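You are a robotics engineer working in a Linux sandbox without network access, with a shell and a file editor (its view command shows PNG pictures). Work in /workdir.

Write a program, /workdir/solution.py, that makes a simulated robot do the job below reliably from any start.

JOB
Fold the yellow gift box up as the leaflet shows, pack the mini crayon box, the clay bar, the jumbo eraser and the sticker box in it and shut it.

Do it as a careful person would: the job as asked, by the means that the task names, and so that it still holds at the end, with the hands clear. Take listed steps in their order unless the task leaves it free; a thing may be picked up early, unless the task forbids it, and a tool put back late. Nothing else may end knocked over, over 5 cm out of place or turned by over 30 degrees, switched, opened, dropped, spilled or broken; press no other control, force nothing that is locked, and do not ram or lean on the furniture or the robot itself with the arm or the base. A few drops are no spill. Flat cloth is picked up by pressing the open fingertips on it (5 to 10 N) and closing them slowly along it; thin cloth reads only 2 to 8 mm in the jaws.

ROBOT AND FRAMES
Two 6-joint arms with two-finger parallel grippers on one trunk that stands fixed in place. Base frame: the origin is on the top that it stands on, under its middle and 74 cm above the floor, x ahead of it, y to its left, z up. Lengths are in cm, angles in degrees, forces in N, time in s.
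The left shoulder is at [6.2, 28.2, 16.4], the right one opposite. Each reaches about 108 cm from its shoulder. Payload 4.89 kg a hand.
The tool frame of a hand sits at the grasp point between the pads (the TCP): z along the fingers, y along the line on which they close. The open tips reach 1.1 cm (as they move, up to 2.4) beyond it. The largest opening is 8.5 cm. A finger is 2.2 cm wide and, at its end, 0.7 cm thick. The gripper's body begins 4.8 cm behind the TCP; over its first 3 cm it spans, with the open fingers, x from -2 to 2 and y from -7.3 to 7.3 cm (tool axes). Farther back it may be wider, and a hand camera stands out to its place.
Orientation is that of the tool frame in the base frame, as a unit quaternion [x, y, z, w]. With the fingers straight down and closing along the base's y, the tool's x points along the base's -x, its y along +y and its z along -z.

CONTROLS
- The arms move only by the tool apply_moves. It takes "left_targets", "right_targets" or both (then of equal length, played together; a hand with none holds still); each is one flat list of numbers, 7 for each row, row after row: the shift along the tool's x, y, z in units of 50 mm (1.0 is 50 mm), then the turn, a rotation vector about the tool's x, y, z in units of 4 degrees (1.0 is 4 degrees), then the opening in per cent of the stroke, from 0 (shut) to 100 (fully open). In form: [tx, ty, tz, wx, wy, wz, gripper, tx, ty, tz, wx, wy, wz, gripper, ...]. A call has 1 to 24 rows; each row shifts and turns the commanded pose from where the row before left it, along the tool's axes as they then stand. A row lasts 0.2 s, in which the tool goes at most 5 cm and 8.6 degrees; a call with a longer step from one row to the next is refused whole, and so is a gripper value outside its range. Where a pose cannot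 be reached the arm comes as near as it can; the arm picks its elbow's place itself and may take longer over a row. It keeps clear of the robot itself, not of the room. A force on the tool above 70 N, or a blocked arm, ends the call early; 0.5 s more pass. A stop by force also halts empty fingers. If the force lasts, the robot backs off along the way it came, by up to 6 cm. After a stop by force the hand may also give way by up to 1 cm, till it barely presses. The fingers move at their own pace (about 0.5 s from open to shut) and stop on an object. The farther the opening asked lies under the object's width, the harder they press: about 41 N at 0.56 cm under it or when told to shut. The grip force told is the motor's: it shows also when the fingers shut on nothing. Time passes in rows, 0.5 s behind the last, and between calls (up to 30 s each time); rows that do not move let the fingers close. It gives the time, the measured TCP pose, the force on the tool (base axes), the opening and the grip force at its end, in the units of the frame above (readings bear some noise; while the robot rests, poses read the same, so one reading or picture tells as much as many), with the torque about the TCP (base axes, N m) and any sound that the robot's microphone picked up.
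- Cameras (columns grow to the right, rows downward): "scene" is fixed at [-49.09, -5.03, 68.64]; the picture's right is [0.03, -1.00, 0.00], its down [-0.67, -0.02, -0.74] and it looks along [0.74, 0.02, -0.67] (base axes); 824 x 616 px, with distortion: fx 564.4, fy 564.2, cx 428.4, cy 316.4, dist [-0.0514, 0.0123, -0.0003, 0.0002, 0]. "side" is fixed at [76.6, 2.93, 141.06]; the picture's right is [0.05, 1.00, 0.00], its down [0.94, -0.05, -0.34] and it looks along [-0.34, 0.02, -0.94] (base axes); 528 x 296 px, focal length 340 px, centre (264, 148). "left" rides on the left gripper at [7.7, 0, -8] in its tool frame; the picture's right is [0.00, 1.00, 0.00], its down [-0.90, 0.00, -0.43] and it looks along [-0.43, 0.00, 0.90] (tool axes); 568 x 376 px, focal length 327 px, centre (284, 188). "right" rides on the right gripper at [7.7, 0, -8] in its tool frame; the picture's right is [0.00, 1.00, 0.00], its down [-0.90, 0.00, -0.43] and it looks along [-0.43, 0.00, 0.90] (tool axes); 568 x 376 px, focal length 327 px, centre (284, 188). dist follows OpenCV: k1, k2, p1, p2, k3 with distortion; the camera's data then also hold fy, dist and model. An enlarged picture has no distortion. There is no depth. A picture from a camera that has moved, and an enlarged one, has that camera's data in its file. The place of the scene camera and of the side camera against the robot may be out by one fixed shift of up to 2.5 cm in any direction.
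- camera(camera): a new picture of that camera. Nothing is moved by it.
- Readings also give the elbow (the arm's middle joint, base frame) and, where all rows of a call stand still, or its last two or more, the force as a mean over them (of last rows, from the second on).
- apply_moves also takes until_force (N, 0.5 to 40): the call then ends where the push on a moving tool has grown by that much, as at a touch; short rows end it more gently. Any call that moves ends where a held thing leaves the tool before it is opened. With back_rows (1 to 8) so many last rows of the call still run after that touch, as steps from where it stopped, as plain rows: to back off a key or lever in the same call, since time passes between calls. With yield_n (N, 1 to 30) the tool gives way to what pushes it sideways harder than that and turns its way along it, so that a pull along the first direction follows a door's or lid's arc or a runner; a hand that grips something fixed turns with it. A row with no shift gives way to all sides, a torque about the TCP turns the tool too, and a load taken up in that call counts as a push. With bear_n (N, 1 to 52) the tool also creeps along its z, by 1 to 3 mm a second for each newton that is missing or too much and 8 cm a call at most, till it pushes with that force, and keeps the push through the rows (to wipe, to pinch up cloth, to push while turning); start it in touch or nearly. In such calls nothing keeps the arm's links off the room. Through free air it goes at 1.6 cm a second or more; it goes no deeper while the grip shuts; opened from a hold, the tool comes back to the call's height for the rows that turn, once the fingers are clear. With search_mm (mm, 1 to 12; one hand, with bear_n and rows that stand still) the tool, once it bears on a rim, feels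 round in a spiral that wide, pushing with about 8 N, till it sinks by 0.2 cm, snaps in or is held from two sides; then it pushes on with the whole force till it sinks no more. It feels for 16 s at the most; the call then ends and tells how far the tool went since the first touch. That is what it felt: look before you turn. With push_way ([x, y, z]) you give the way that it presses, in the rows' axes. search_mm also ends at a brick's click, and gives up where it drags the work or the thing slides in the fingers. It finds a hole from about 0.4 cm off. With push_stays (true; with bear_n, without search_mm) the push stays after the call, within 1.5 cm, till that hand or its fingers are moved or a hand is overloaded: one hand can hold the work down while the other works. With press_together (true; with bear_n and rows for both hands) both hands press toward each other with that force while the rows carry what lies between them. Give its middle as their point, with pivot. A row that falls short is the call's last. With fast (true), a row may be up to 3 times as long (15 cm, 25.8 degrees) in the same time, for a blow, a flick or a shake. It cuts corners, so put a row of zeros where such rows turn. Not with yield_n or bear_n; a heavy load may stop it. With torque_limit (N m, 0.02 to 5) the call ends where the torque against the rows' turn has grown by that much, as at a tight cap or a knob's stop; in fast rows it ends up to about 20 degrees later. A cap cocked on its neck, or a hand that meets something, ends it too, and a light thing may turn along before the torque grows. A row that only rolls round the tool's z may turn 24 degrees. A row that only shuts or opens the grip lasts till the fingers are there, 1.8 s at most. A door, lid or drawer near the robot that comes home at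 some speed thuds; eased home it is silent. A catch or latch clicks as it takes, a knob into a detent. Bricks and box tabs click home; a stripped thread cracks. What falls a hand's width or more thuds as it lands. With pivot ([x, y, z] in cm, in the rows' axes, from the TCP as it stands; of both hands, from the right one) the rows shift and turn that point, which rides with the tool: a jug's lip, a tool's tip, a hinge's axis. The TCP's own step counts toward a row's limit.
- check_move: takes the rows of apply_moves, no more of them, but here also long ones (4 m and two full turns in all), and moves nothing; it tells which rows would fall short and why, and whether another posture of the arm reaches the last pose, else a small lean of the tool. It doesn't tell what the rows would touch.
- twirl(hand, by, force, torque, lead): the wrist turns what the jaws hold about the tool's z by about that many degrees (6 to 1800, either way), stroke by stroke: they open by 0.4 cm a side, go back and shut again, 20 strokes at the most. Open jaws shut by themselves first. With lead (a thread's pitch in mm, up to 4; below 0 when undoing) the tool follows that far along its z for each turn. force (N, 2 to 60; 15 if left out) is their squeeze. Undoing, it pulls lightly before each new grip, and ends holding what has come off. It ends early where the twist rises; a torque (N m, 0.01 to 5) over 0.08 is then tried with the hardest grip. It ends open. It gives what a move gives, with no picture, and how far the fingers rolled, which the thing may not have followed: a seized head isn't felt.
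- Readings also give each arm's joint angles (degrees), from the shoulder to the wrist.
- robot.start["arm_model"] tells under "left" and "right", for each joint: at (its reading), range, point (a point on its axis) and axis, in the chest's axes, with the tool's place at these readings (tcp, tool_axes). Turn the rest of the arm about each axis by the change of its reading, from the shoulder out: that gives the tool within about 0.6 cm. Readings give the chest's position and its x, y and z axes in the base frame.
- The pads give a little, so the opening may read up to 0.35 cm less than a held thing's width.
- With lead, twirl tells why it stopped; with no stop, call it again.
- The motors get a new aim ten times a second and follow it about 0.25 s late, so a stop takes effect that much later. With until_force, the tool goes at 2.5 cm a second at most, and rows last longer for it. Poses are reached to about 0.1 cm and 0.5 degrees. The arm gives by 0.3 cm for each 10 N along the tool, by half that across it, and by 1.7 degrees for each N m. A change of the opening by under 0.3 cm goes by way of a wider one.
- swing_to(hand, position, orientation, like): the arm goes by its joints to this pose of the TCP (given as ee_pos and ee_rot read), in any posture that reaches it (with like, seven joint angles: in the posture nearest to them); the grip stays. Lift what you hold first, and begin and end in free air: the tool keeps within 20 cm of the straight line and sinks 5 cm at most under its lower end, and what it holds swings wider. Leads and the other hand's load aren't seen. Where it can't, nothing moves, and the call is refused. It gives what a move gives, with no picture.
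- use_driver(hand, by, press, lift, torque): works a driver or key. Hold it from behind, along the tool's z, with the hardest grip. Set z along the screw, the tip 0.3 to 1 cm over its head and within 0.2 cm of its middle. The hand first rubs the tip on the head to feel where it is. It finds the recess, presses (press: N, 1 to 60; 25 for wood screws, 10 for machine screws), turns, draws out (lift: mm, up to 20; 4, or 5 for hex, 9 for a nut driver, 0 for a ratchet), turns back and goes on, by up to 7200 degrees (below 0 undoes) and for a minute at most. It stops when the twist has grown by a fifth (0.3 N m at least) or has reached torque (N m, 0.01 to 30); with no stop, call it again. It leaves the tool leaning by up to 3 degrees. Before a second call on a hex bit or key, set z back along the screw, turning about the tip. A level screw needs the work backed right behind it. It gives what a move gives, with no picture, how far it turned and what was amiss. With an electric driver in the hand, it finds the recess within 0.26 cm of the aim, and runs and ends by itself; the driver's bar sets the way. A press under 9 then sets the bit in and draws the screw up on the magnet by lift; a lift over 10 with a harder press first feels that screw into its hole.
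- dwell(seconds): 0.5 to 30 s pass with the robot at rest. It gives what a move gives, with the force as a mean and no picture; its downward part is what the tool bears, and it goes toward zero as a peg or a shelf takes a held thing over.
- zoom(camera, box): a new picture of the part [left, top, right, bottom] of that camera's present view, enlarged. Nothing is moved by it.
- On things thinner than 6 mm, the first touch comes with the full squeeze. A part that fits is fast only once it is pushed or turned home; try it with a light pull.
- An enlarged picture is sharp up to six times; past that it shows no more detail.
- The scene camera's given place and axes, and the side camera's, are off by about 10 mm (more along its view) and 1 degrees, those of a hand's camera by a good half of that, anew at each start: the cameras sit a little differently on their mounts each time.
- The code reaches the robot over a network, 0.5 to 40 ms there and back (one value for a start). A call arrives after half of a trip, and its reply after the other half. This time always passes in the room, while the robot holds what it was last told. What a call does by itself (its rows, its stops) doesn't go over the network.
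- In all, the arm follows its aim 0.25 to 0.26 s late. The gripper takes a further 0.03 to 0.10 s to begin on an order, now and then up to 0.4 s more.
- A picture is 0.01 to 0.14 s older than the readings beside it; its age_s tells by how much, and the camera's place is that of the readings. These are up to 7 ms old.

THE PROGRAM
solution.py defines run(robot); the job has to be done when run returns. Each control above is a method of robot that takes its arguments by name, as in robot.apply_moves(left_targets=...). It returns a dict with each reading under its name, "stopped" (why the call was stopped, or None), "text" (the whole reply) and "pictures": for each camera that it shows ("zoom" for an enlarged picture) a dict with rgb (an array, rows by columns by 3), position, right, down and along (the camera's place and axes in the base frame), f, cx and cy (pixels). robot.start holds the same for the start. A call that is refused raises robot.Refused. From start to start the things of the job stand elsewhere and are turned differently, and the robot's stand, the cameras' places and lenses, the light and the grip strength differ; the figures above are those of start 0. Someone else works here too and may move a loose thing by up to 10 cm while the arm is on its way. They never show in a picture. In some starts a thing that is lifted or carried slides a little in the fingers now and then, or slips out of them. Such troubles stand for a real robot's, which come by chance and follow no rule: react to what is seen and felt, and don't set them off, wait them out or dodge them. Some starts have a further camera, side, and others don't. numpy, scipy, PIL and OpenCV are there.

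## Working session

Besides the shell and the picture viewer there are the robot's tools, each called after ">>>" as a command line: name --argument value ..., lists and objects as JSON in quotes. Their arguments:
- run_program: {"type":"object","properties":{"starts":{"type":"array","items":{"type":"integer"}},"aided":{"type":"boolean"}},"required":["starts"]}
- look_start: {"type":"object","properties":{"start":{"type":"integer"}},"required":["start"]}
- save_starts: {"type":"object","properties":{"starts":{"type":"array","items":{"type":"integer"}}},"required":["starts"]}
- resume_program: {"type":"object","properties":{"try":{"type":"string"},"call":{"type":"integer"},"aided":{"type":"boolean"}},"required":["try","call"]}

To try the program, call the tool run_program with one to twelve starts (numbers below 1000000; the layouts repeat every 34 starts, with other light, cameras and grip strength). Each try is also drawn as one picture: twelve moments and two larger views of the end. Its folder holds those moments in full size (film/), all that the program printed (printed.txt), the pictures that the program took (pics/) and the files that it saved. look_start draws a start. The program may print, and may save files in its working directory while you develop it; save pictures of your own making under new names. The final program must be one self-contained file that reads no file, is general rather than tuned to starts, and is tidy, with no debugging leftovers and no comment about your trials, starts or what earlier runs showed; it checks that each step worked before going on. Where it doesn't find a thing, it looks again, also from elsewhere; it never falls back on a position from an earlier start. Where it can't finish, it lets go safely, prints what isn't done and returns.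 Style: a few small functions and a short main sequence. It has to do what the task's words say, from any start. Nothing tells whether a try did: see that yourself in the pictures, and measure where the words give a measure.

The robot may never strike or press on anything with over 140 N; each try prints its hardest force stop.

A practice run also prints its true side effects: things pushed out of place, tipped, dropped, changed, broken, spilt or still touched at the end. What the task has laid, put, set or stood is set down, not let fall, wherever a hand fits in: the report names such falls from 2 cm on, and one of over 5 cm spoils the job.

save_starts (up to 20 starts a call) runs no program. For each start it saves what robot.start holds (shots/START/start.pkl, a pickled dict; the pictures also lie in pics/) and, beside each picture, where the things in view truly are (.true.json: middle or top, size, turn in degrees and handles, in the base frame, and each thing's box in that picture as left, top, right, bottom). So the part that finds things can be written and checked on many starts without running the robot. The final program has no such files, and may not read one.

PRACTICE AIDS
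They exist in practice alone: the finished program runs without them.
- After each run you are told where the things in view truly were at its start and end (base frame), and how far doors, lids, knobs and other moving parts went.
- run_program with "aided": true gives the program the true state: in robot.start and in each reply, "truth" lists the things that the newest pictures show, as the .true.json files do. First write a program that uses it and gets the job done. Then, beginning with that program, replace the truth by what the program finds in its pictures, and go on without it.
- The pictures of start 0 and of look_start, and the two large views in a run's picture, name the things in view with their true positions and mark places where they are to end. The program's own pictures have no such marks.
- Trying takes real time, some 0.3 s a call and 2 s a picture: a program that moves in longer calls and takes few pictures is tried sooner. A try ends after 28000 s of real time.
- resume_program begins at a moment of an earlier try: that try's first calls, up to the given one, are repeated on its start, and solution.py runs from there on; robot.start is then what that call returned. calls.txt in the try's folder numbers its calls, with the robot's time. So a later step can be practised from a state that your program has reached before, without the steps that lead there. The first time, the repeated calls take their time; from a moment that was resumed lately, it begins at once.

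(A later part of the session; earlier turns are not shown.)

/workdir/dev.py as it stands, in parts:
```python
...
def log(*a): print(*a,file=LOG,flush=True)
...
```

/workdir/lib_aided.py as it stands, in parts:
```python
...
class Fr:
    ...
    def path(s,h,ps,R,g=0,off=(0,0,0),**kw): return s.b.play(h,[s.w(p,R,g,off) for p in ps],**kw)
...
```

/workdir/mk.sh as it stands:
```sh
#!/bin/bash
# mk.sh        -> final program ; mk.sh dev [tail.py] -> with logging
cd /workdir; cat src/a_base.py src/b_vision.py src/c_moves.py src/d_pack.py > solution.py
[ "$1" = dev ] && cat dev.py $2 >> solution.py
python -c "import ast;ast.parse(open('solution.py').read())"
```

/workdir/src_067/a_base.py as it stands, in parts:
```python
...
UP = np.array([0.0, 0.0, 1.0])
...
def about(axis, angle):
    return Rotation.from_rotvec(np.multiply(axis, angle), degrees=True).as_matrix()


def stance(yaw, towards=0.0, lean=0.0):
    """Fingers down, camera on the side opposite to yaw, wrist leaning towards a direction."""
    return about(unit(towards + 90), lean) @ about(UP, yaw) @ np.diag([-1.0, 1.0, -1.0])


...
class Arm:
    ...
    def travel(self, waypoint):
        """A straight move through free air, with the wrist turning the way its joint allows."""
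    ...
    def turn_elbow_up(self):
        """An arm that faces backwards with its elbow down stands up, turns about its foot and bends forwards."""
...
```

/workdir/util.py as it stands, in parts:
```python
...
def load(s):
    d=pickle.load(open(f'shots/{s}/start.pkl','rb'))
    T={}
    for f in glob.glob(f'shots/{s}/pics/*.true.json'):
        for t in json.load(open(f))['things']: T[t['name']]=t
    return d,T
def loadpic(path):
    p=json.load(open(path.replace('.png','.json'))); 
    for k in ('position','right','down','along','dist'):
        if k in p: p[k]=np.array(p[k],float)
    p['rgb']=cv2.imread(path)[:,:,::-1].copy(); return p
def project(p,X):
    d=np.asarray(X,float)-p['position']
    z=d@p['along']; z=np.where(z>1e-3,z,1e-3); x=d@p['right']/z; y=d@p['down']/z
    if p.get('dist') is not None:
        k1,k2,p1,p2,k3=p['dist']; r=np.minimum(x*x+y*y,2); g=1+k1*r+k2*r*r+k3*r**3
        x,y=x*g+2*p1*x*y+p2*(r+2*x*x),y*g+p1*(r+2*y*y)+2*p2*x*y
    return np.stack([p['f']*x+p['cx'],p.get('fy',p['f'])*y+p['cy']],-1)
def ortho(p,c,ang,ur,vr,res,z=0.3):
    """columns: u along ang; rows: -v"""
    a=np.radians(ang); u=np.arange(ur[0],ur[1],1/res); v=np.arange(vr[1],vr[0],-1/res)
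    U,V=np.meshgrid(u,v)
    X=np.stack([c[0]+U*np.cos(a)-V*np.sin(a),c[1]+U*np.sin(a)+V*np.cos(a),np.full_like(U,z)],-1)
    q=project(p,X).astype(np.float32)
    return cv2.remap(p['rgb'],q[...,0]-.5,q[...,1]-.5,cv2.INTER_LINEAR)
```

View /tmp/a.png

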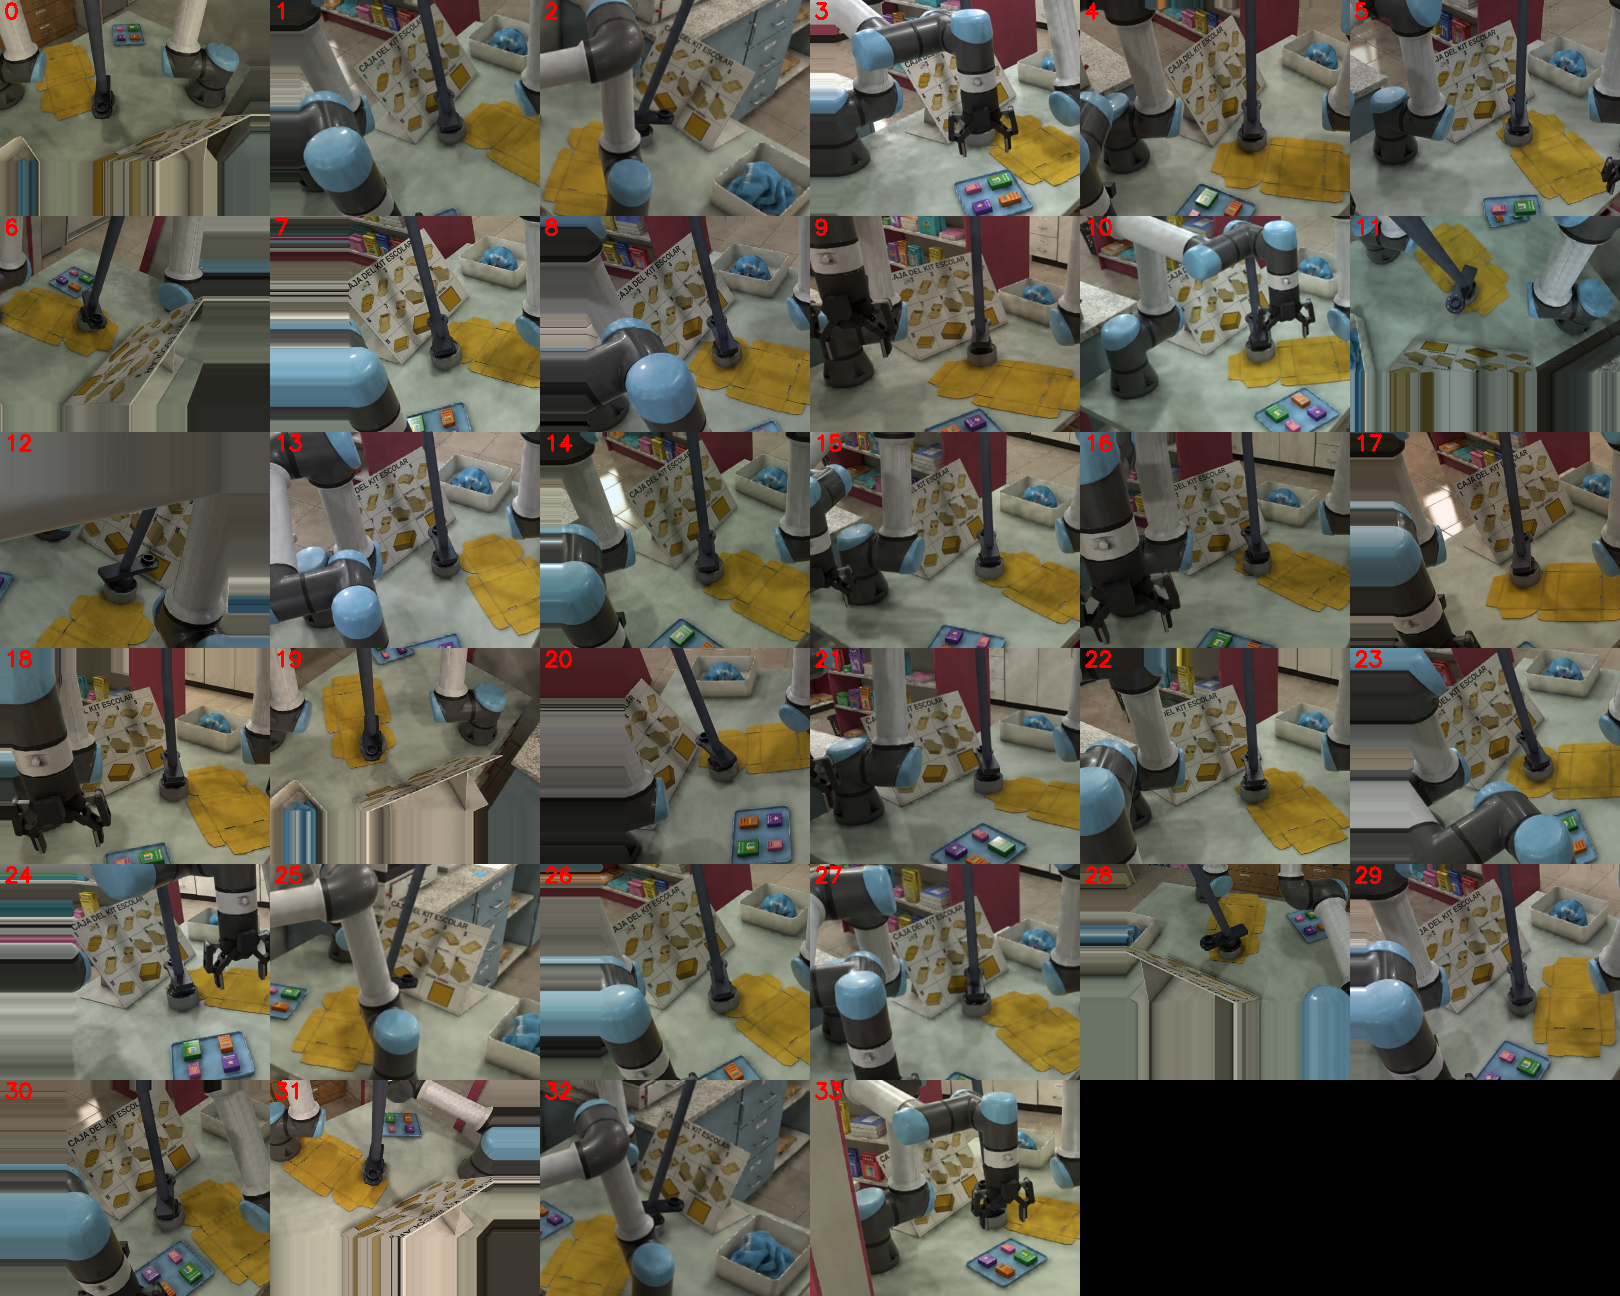

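```bash
cd /workdir && python - <<'P'
from util import *
import os
ims=[]
for s in range(40):
    f=f'shots/{s}/pics/000_side.png'
    if not os.path.exists(f): continue
    p=loadpic(f)
    im=ortho(p,(0,0),0,(-45,20),(-55,15),4,z=0)[:,:,::-1].copy()
    for x in range(-40,21,10): cv2.line(im,((x+45)*4,0),((x+45)*4,280),(0,0,255) if x==0 else (0,255,0),1)
    for y in range(-50,16,10): cv2.line(im,(0,(15-y)*4),(260,(15-y)*4),(0,0,255) if y==0 else (0,255,0),1)
    cv2.putText(im,str(s),(4,18),0,.7,(0,0,255),2); ims.append(im); print(s,p['position'].round(0),end='; ')
while len(ims)%6: ims.append(np.zeros_like(ims[0]))
cv2.imwrite('/tmp/a.png',np.vstack([np.hstack(ims[i:i+6]) for i in range(0,len(ims),6)]))
P
```

```text
0 [ 77.   3. 141.]; 1 [ 37.  23. 113.]; 2 [ 44.  14. 114.]; 3 [ 33.  24. 109.]; 4 [ 23. -17. 117.]; 5 [ 60.  -7. 116.]; 6 [ 54.  18. 103.]; 7 [ 73.   9. 146.]; 8 [ 45.  40. 141.]; 9 [ 39.  24. 115.]; 10 [ 44.  37. 106.]; 11 [ 58.  15. 100.]; 12 [ 36.  33. 131.]; 13 [ 49. -10. 107.]; 14 [ 49.  33. 146.]; 15 [ 45.  14. 120.]; 16 [ 63.  -3. 142.]; 17 [ 79.  16. 146.]; 18 [ 28.  14. 105.]; 19 [ 43.   2. 112.]; 20 [ 76.  43. 142.]; 21 [ 54.  15. 108.]; 22 [ 68.   7. 147.]; 23 [ 54.  32. 114.]; 24 [ 51.   5. 107.]; 25 [ 42.  18. 117.]; 26 [ 39.  19. 119.]; 27 [ 76.  -1. 114.]; 28 [ 31.  21. 106.]; 29 [ 62.  18. 147.]; 30 [ 40.  30. 140.]; 31 [ 15. 169.  55.]; 32 [ 31.  13. 114.]; 33 [ 53.  12. 103.]; 34 [ 29.   4. 110.]; 35 [ 62.  20. 111.]; 36 [ 33.  27. 110.]; 37 [ 36.  26. 107.]; 38 [121.  -0.  36.]; 39 [ 47.  30. 149.]; 
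```

View /tmp/a.png

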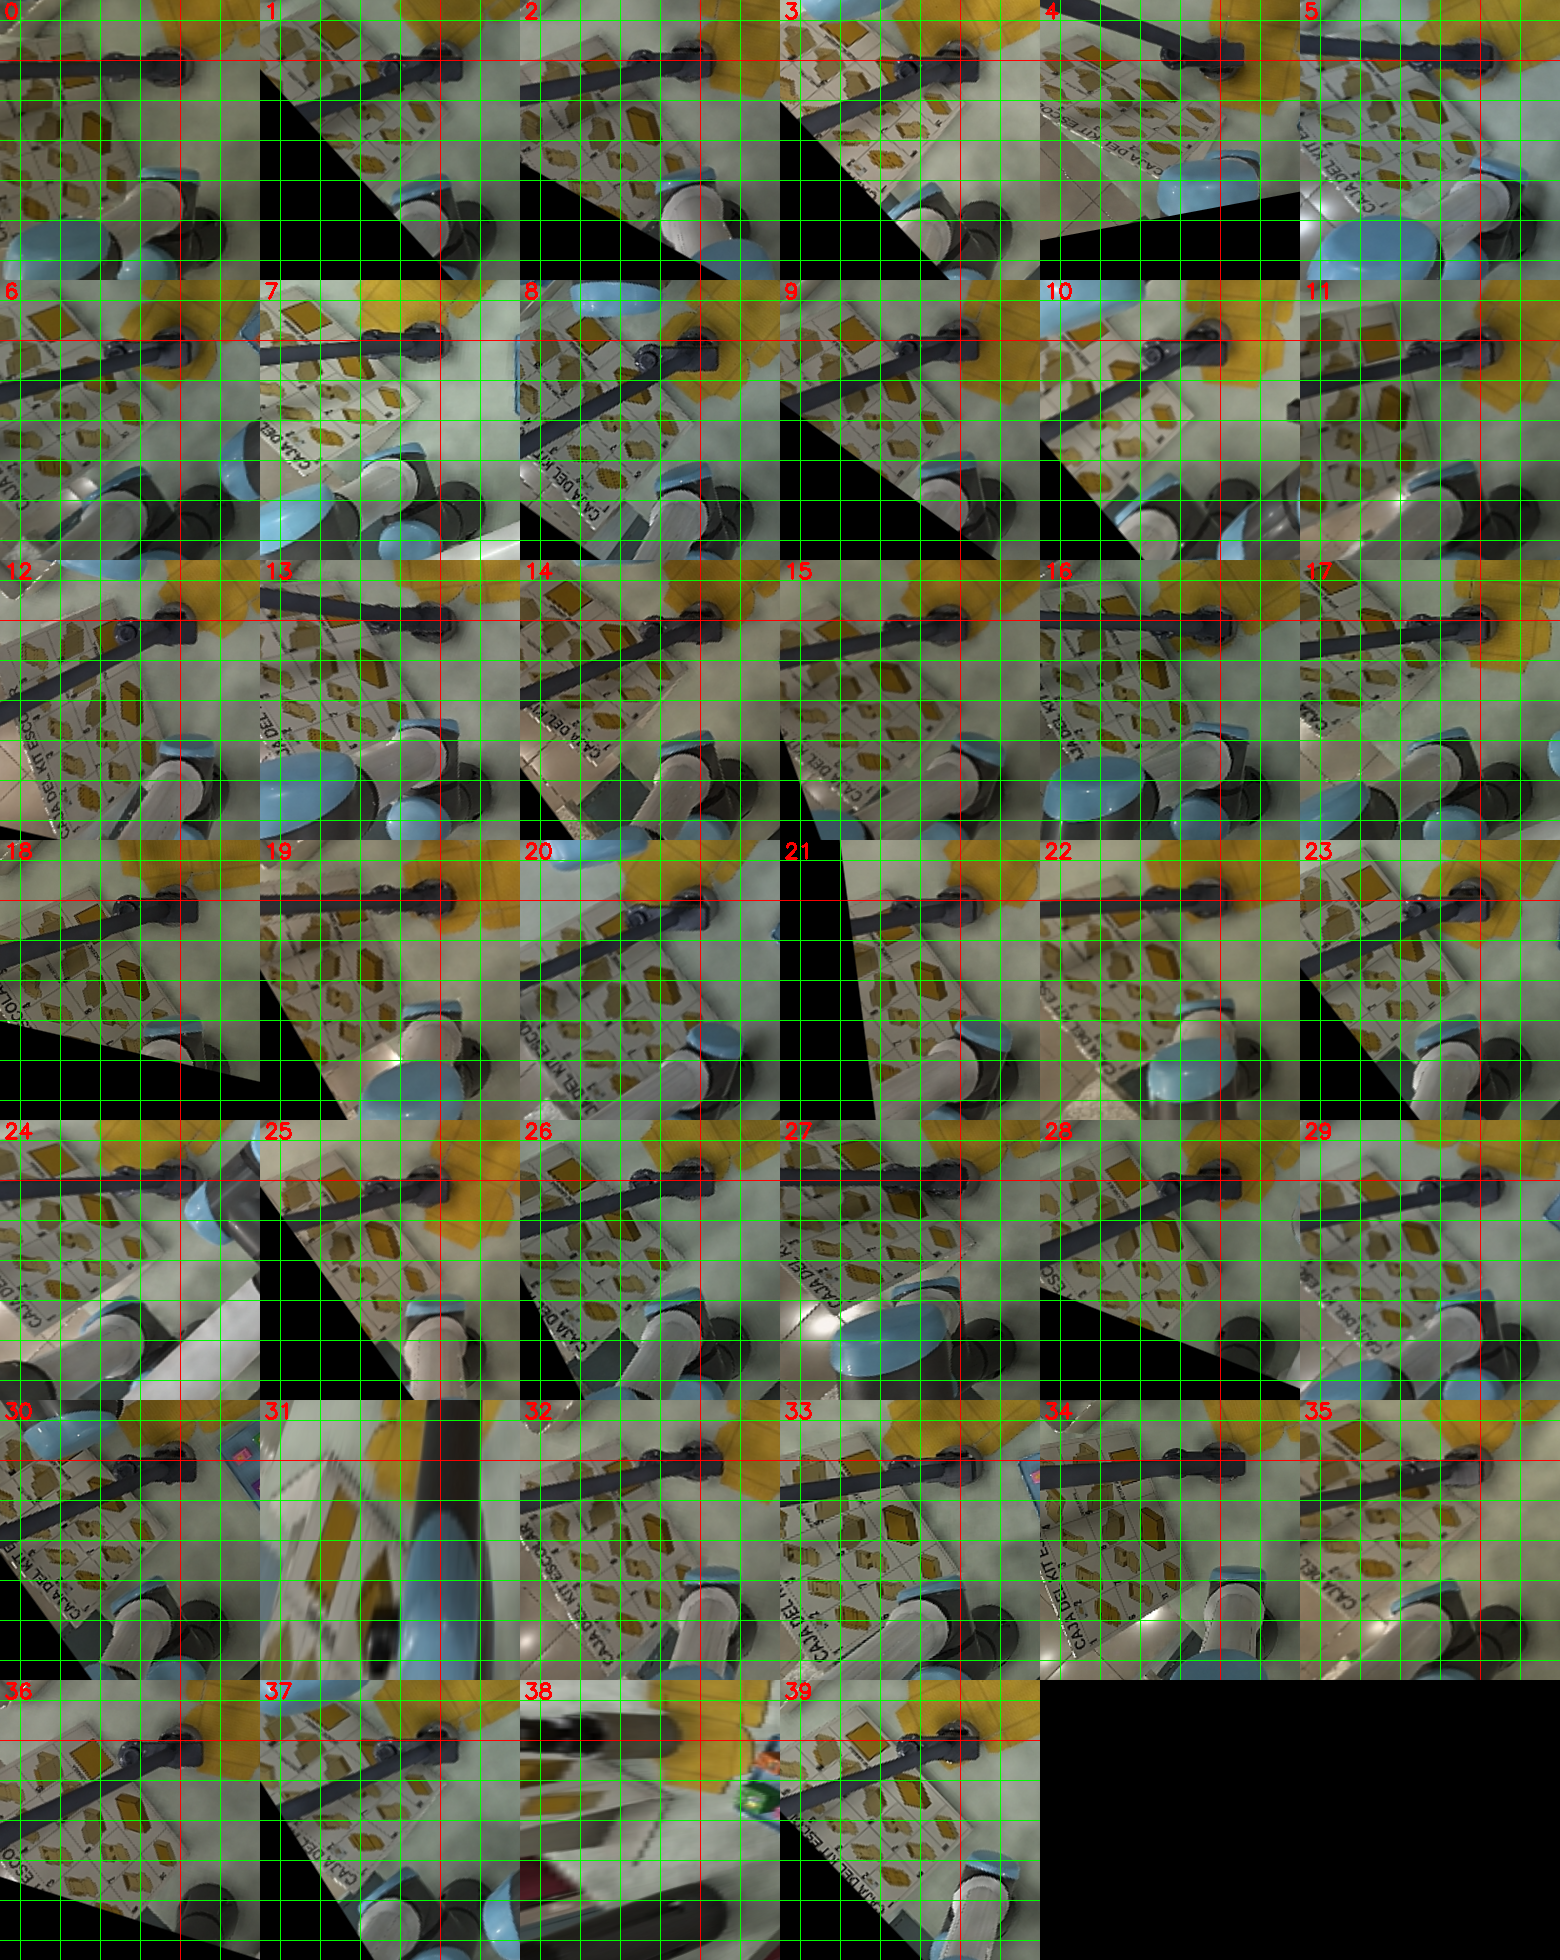

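```bash
cd /workdir && python - <<'P'
from util import *
ims=[]
for s,c in ((21,'scene'),(33,'scene'),(9,'scene'),(19,'scene')):
    p=loadpic(f'shots/{s}/pics/000_{c}.png'); print(s,p['position'],p['rgb'].shape)
    ims.append(cv2.resize(p['rgb'][:,:,::-1],(824,616)))
cv2.imwrite('/tmp/a.png',np.vstack([np.hstack(ims[:2]),np.hstack(ims[2:])]))
P
ls runs/005_start9/pics; cat runs/005_start9/pics/002_zoom.json
```

```text
21 [114.1  -21.6   63.25] (616, 824, 3)
33 [156.32 -54.8   99.99] (616, 824, 3)
9 [115.5    5.61  68.52] (616, 824, 3)
19 [-63.98  -3.4  107.49] (616, 824, 3)
000_left.json
000_left.png
000_right.json
000_right.png
000_scene.json
000_scene.png
000_side.json
000_side.png
001_zoom.json
001_zoom.png
002_zoom.json
002_zoom.png
003_zoom.json
003_zoom.png
004_zoom.json
004_zoom.png
005_zoom.json
005_zoom.png
{"position": [115.5, 5.61, 68.52], "right": [0.0952, 0.9955, 0.0], "down": [0.5299, -0.0507, -0.8465], "along": [-0.8427, 0.0806, -0.5323], "f": 3870.0, "cx": 1479.6, "cy": 1177.4, "age_s": 0.114}
```

View /tmp/a.png

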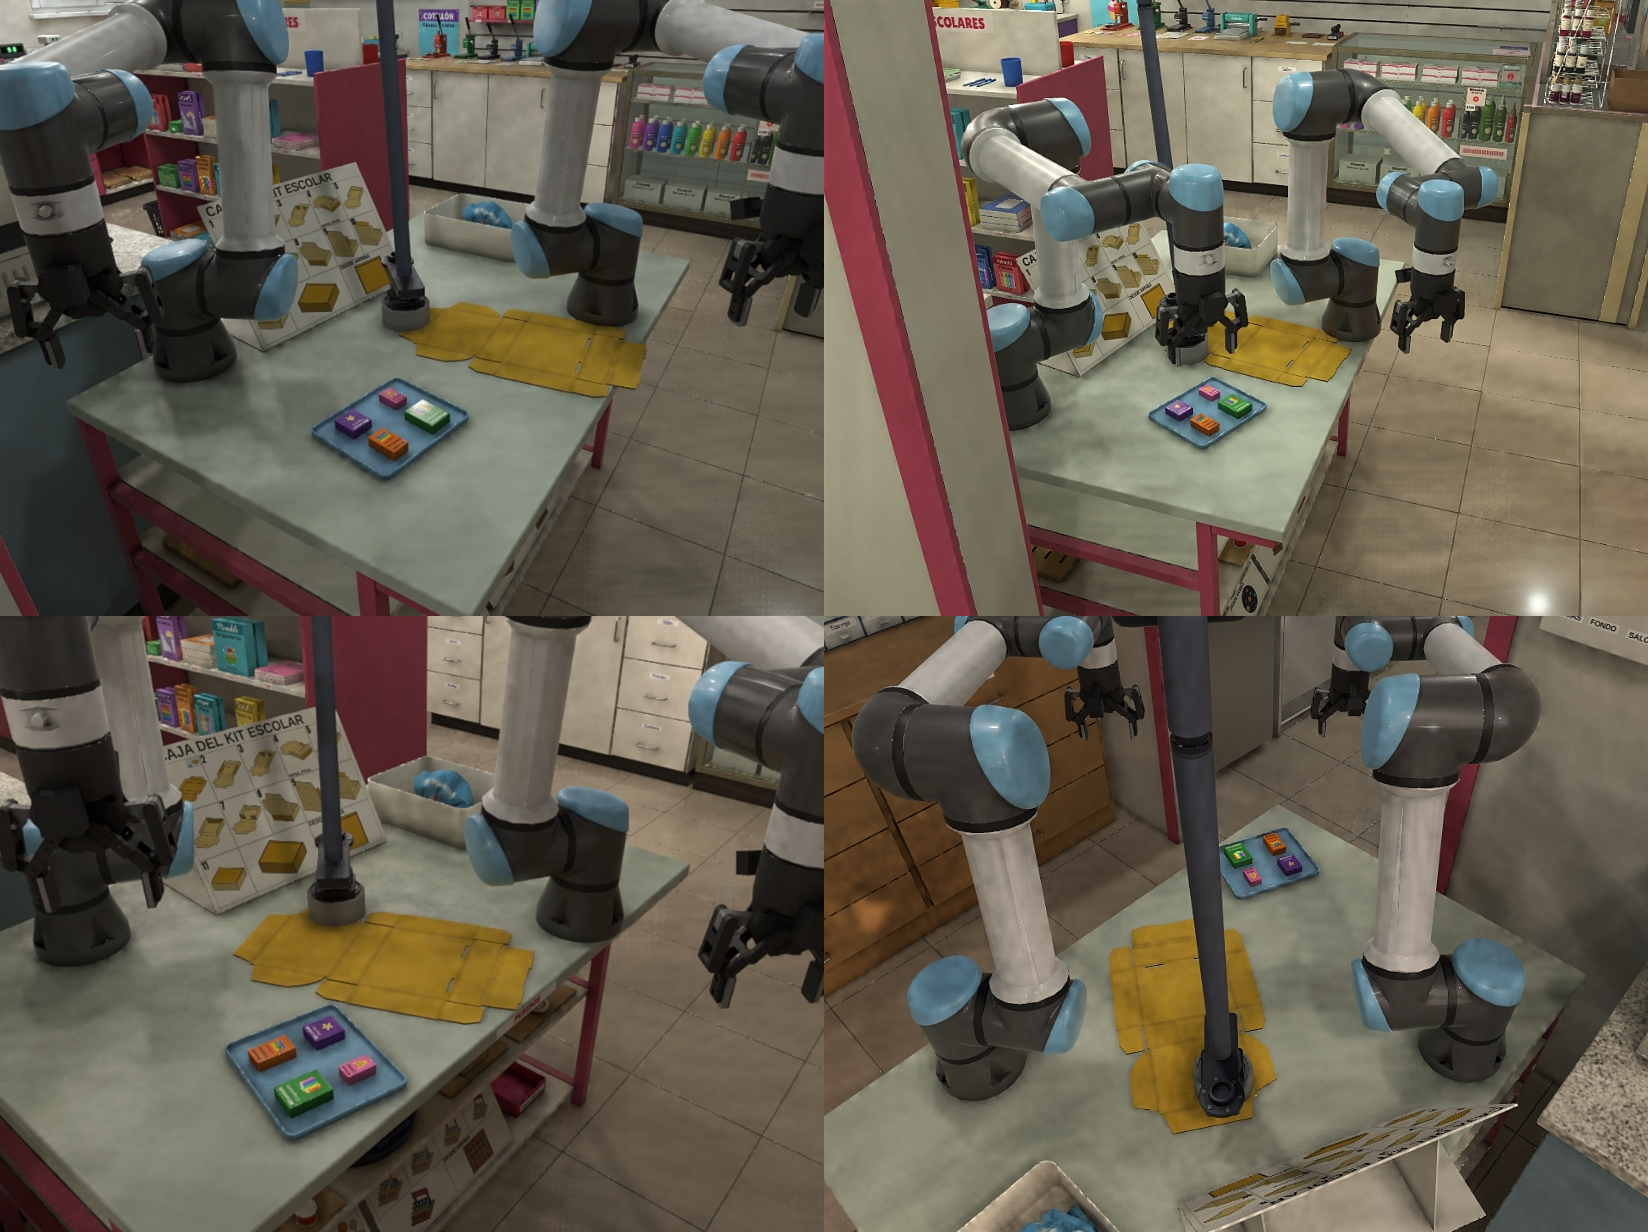

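```bash
cd /workdir && cat > lf.py <<'P'
from util import *
from scipy.optimize import least_squares,minimize
def board(x,a,b,W,H,lean):
    "x: bottom-left corner x,y, direction ; a along width(0..1), b up (0..1)"
    d=np.array([np.cos(np.radians(x[2])),np.sin(np.radians(x[2])),0]); back=np.array([-d[1],d[0],0])
    up=back*np.sin(np.radians(lean))+np.array([0,0,np.cos(np.radians(lean))])
    return np.array([x[0],x[1],.3])+np.asarray(a)[...,None]*W*d+np.asarray(b)[...,None]*H*up
p9=loadpic('shots/9/pics/000_scene.png'); p21=loadpic('shots/21/pics/000_scene.png')
def res(x):
    W,H,l=x[6:]
    return np.r_[(project(p9,board(x[:3],[0,1,1],[0,0,1],W,H,l))-[[217,295],[385,222],[338,91]]).ravel(),(project(p21,board(x[3:6],[0,1,0],[0,1,1],W,H,l))-[[264,350],[356,162],[197,207]]).ravel()]
r=least_squares(res,[-5,-20,130,0,-30,130,42,30,20]); print(r.x.round(1),r.fun.round(1))
W,H,L=r.x[6:]
A,B=np.meshgrid(np.linspace(0,1,84),np.linspace(1,0,60))
def tex(p,x):
    q=project(p,board(x,A,B,W,H,L)).astype(np.float32); return cv2.remap(cv2.GaussianBlur(p['rgb'],(0,0),.8),q[...,0]-.5,q[...,1]-.5,cv2.INTER_LINEAR).astype(float)
def feat(t):
    y=(np.minimum(t[...,0],t[...,1])-t[...,2])/(t.sum(-1)+20); y=np.clip(y-.1,0,.15); y=cv2.GaussianBlur(y,(0,0),1.2); return y-cv2.GaussianBlur(y,(0,0),8)
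T=feat(tex(p9,r.x[:3])); T/=np.linalg.norm(T)
out={};ims=[]
for s in range(34):
    ps=[loadpic(f'shots/{s}/pics/000_side.png')]
    ps[0]['rgb']=cv2.GaussianBlur(ps[0]['rgb'],(0,0),.5)
    def tx(p,x):
        q=project(p,board(x,A,B,W,H,L)).astype(np.float32); return cv2.remap(p['rgb'],q[...,0]-.5,q[...,1]-.5,cv2.INTER_LINEAR).astype(float)
    def sc(x):
        f=feat(tx(ps[0],x)); return -(f*T).sum()/(np.linalg.norm(f)+1e-6)
    c=sorted(((sc([x,y,a]),x,y,a) for x in range(-16,8,2) for y in range(-38,-6,2) for a in range(100,175,7)))[:4]
    b=min((minimize(sc,k[1:],method='Nelder-Mead',options=dict(initial_simplex=np.array(k[1:])+np.r_[np.zeros((1,3)),np.diag([1,1,3])])) for k in c),key=lambda o:o.fun)
    out[s]=b.x; print(s,b.x.round(1),round(b.fun,2),flush=True)
pickle.dump((out,W,H,L),open('lf.pkl','wb'))
P
time python lf.py
```

```text
[ -3.  -21.1 130.9   4.  -28.5 127.8  42.2  29.6  28.1] [-0.7  0.8  2.1  0.6 -1.3 -3.5 -1.7 -1.  -1.   2.2  2.6  1.2]
0 [ -9.7 -32.1 111.5] -0.84
1 [  1.9 -12.9 138.7] -0.67
2 [  0.2 -27.  128.3] -0.91
3 [  0.9 -10.8 142.5] -0.64
4 [  1.5 -14.3 151.4] -0.87
5 [  3.2 -22.4 133.9] -0.74
6 [ -4.5 -19.1 131.6] -0.73
7 [ -4.5 -15.4 137.5] -0.81
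8 [ -1.9 -20.9 132.5] -0.72
9 [ -0.4 -21.2 133. ] -0.75
10 [ -6.6 -18.9 133.2] -0.54
11 [-11.7 -31.6 104.6] -0.86
12 [ -2.8 -34.3 109.7] -0.92
13 [ -3.8 -25.  122.2] -0.79
14 [ -3.2 -12.  143.1] -0.82
15 [ -0.5 -22.3 140.8] -0.95
16 [ -3.7 -25.3 121.3] -0.97
17 [ -8.4 -10.2 137.8] -0.81
18 [  1.  -31.1 124.4] -0.81
19 [ -7.2 -31.8 110.6] -0.74
20 [  5.3 -30.8 129.4] -0.91
21 [  5.8 -30.9 124.7] -0.62
22 [  1.  -26.5 130.4] -0.67
23 [ -3.6 -21.4 127.1] -0.77
24 [ -3.9 -17.9 133.8] -0.87
25 [  0.4 -25.5 129.7] -0.81
26 [ -3.8 -20.  136.8] -0.86
27 [  3.9 -15.7 136.3] -0.85
28 [  0.5 -24.  127.3] -0.82
29 [  0.8 -24.1 134.7] -0.87
30 [ -3.2 -17.9 134.2] -0.66
31 [ -1.8 -33.  126.5] -0.65
32 [  1.6 -30.2 121.7] -0.88
33 [ -0.5 -27.8 124.9] -0.95
real	0m41.165s
user	0m41.246s
sys	0m0.052s
```

```bash
cd /workdir && cat > lf2.py <<'P'
import pickle,numpy as np
out,W,H,L=pickle.load(open('lf.pkl','rb'))
def board(x):
    a,b=np.meshgrid(np.linspace(0,1,85),np.linspace(0,1,61))
    d=np.array([np.cos(np.radians(x[2])),np.sin(np.radians(x[2])),0]); back=np.array([-d[1],d[0],0])
    up=back*np.sin(np.radians(L))+np.array([0,0,np.cos(np.radians(L))])
    return (np.array([x[0],x[1],.3])+a[...,None]*W*d+b[...,None]*H*up).reshape(-1,3)
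def seg(P,a,b):
    t=np.clip((P-a)@(b-a)/((b-a)@(b-a)),0,1); return np.linalg.norm(P-a-t[:,None]*(b-a),axis=1).min()
def clear(P,q1,q2=0):
    o=np.array([-np.sin(np.radians(q1)),np.cos(np.radians(q1)),0]); f=np.array([o[1],-o[0],0]); b=np.array([6,-42,16.4])
    up=f*np.sin(np.radians(q2))+np.array([0,0,np.cos(np.radians(q2))])
    return min(seg(P,b+3.8*o,b+15.8*o)-6,seg(P,b+13.8*o,b+13.8*o+40*up)-5)
if __name__=='__main__':
  out['21s']=[4,-28.5,127.8]
  for s,x in out.items():
    P=board(x); c=np.array([clear(P,q) for q in range(-10,91,5)])
    print(s,np.round(x,0),' '.join(f'{v:4.1f}' for v in c[2::2]))
P
python lf2.py
```

```text
0 [-10. -32. 111.] 15.2 13.6 11.6  9.2  6.8  4.7  2.9  2.1  2.5  4.1
1 [  2. -13. 139.]  5.9  3.9  2.8  2.7  3.8  5.1  6.8  8.9 11.2 13.6
2 [  0. -27. 128.]  5.6  3.7  1.6 -0.7 -3.0 -5.4 -4.1 -1.6  0.1  2.0
3 [  1. -11. 142.]  7.4  5.6  4.5  4.5  5.4  6.7  8.4 10.5 12.8 15.2
4 [  1. -14. 151.]  3.7  1.5  0.1  0.0  0.4  1.6  3.6  5.9  8.3 10.7
5 [  3. -22. 134.]  2.4 -0.1 -2.6 -5.0 -4.3 -2.7 -1.9  0.2  2.5  4.9
6 [ -5. -19. 132.] 10.1  7.6  5.3  3.5  2.4  2.5  3.7  5.6  7.9 10.4
7 [ -4. -15. 138.] 10.5  8.0  6.0  4.6  4.1  4.7  6.1  8.1 10.2 12.4
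8 [ -2. -21. 133.]  7.3  4.7  2.3  0.3 -0.9 -0.6  1.0  3.3  5.3  7.4
9 [ -0. -21. 133.]  5.8  3.3  0.8 -1.2 -2.2 -1.4  0.6  2.5  4.4  6.7
10 [ -7. -19. 133.] 11.9  9.4  7.1  5.2  4.0  3.7  4.6  6.2  8.4 10.9
11 [-12. -32. 105.] 17.1 15.4 13.1 10.7  8.4  6.4  5.0  4.5  5.1  6.6
12 [ -3. -34. 110.]  9.1  8.0  6.5  4.1  1.8 -0.4 -2.4 -4.1 -3.5 -1.1
13 [ -4. -25. 122.]  9.6  7.2  4.7  2.4  0.4 -0.7 -0.4  1.3  3.6  6.2
14 [ -3. -12. 143.] 10.0  7.8  6.2  5.3  5.4  6.4  8.2  9.8 11.9 14.2
15 [ -1. -22. 141.]  5.4  2.9  0.3 -2.1 -3.9 -3.3 -1.2 -0.2  1.7  4.0
16 [ -4. -25. 121.]  9.5  7.1  4.7  2.3  0.3 -0.9 -0.6  1.1  3.4  6.0
17 [ -8. -10. 138.] 16.1 13.9 12.1 11.0 10.6 11.0 12.2 14.0 16.2 18.6
18 [  1. -31. 124.]  5.0  3.7  2.2  0.5 -1.6 -4.0 -5.9 -4.5 -2.8 -1.0
19 [ -7. -32. 111.] 13.0 11.5  9.5  7.1  4.7  2.5  0.8  0.2  1.0  3.0
20 [  5. -31. 129.]  0.8 -0.3 -1.6 -2.9 -4.3 -6.0 -4.8 -4.8 -3.4 -1.7
21 [  6. -31. 125.]  0.6 -0.5 -1.8 -3.2 -5.1 -5.9 -4.8 -4.8 -3.0 -1.2
22 [  1. -27. 130.]  4.7  2.8  0.7 -1.5 -3.8 -5.9 -3.5 -2.0 -0.5  1.7
23 [ -4. -21. 127.]  9.2  6.7  4.3  2.3  1.0  0.8  1.9  3.9  6.2  8.8
24 [ -4. -18. 134.]  9.6  7.1  4.9  3.2  2.4  2.8  4.2  6.2  8.6 10.7
25 [  0. -26. 130.]  5.3  3.2  0.9 -1.5 -3.9 -5.2 -2.9 -0.7  0.8  3.0
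26 [ -4. -20. 137.]  8.9  6.3  3.9  1.9  0.6  0.6  1.8  3.8  6.0  8.1
27 [  4. -16. 136.]  3.0  1.0 -0.2  0.0  1.3  2.5  4.3  6.6  9.0 11.4
28 [  1. -24. 127.]  5.3  3.0  0.5 -1.9 -3.8 -3.4 -1.3  1.0  2.8  5.0
29 [  1. -24. 135.]  4.5  2.3 -0.1 -2.6 -4.9 -4.3 -1.9 -1.0  0.9  3.2
30 [ -3. -18. 134.]  8.9  6.4  4.2  2.6  1.9  2.4  3.9  6.0  8.2 10.3
31 [ -2. -33. 127.]  7.5  6.5  5.1  3.5  1.6 -0.8 -3.2 -5.2 -4.8 -2.3
32 [  2. -30. 122.]  4.7  3.2  1.6 -0.2 -2.6 -4.9 -5.6 -3.5 -1.8  0.1
33 [ -0. -28. 125.]  6.4  4.5  2.5  0.2 -2.1 -4.5 -4.6 -2.2  0.4  2.5
21s [  4. -28. 128.]  2.1  0.5 -1.1 -2.9 -4.8 -5.4 -4.9 -4.8 -2.4  0.0
```

```bash
cd /workdir && ls -d runs/05[7-9]* runs/06*; python - <<'P'
import cv2,numpy as np,glob
rows=[]
for r in ('058_start122','067_start124','067_start120','064_start135','067_start107','067_start117'):
    fs=sorted(glob.glob(f'runs/{r}/film/*.png'))
    if not fs: print('no',r); continue
    a,b=cv2.imread(fs[0]),cv2.imread(fs[-1]); 
    im=np.hstack([a[:300,60:580],b[:300,60:580]]); cv2.putText(im,r,(4,18),0,.6,(0,0,255),2); rows.append(im)
while len(rows)%2: rows.append(rows[0]*0)
cv2.imwrite('/tmp/a.png',cv2.resize(np.vstack([np.hstack(rows[i:i+2]) for i in range(0,len(rows),2)]),None,fx=.9,fy=.9))
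P
```

```text
runs/057_start17
runs/058_start121
runs/058_start122
runs/058_start131
runs/058_start132
runs/059_start121
runs/060_start121
runs/061_start121
runs/062_start121
runs/063_start104
runs/063_start108
runs/063_start109
runs/063_start114
runs/063_start115
runs/063_start127
runs/063_start133
runs/063_start135
runs/064_start102
runs/064_start103
runs/064_start104
runs/064_start105
runs/064_start106
runs/064_start107
runs/064_start108
runs/064_start110
runs/064_start114
runs/064_start121
runs/064_start135
runs/064_start28
runs/065_start110
runs/066_start110
runs/067_start107
runs/067_start111
runs/067_start112
runs/067_start113
runs/067_start116
runs/067_start117
runs/067_start118
runs/067_start120
runs/067_start123
runs/067_start124
runs/067_start125
runs/067_start126
```

View /tmp/a.png

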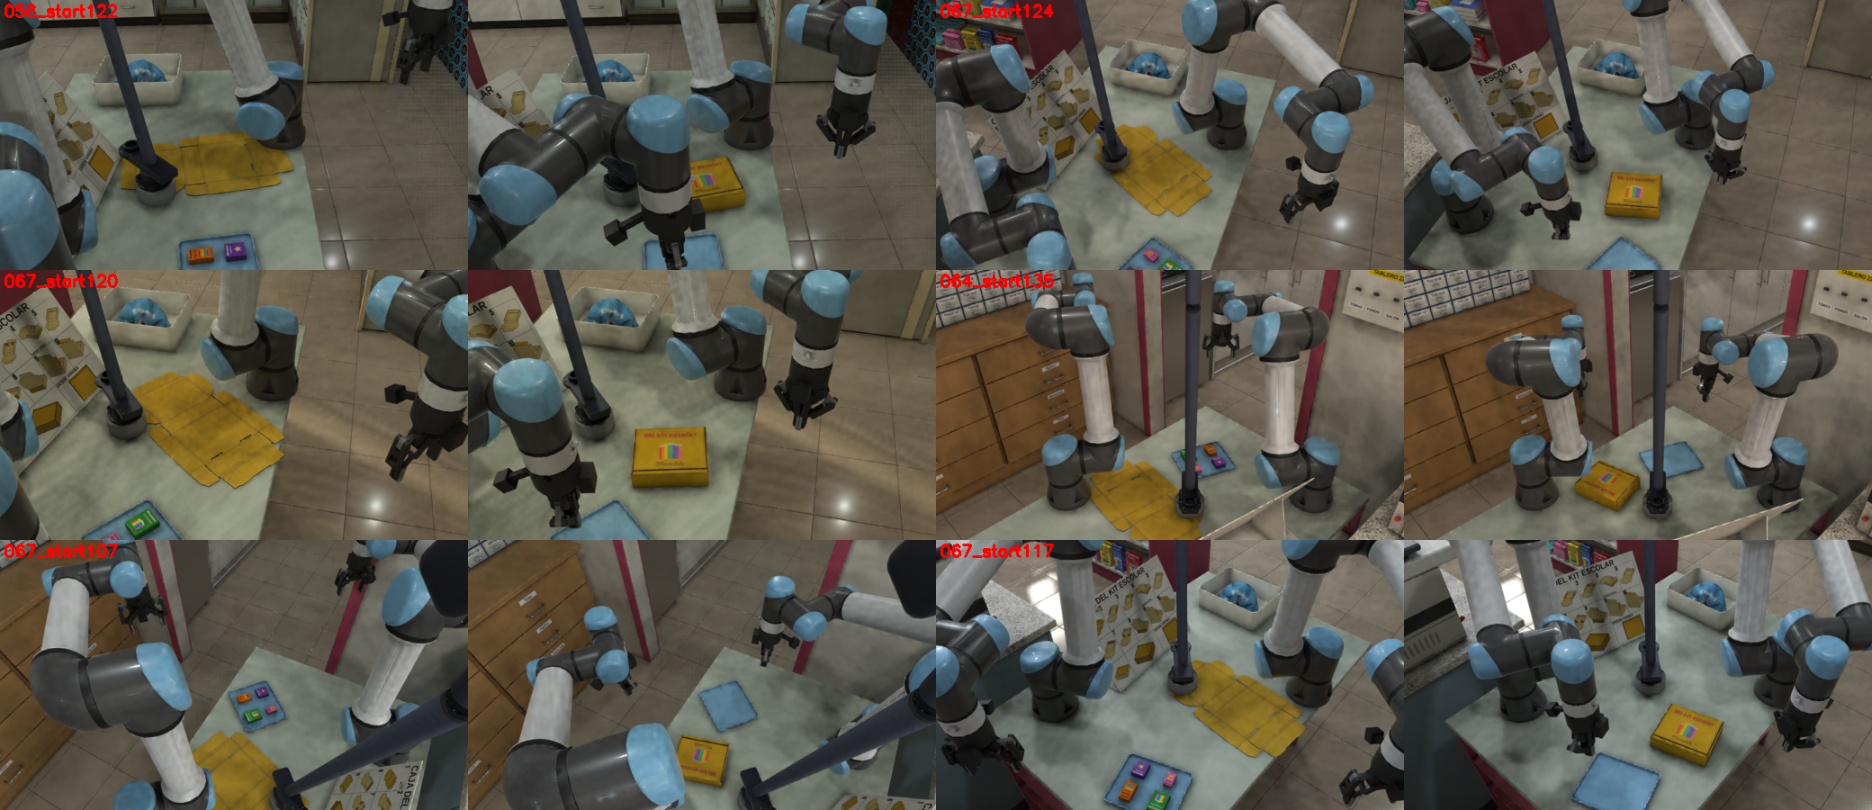

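```bash
cd /workdir
cat > t_q1.py <<'P'

def trial(rig):
    a=rig.right; R=a.robot
    rig.left.turn_elbow_up(); rig.left.travel((np.array([66,45,34]),stance(0),0)); a.turn_elbow_up()
    def go(q):
        a.travel((np.array([6,-42,25])+about(UP,q)@[52,13.4,0],stance(q),0))
    def shot():
        p=R.start['pictures']['side']; d=np.array([-12,-18,10])-p['position']; z=d@p['along']
        u,v=p['cx']+p['f']*(d@p['right'])/z,p['cy']+p['f']*(d@p['down'])/z; h=p['f']*40/z; H,W=p['rgb'].shape[:2]
        R.zoom(camera='side',box=[int(max(0,u-h)),int(max(0,v-h)),int(min(W,u+h)),int(min(H,v+h))])
    go(-20); shot()
    for q in (20,30,35,40,45,50,55,60,65,70):
        go(q); j=a.reply['right_joint angles'][0]; go(-20); shot(); log(q,j)
P
./mk.sh dev t_q1.py
```

```text
(no output)
```

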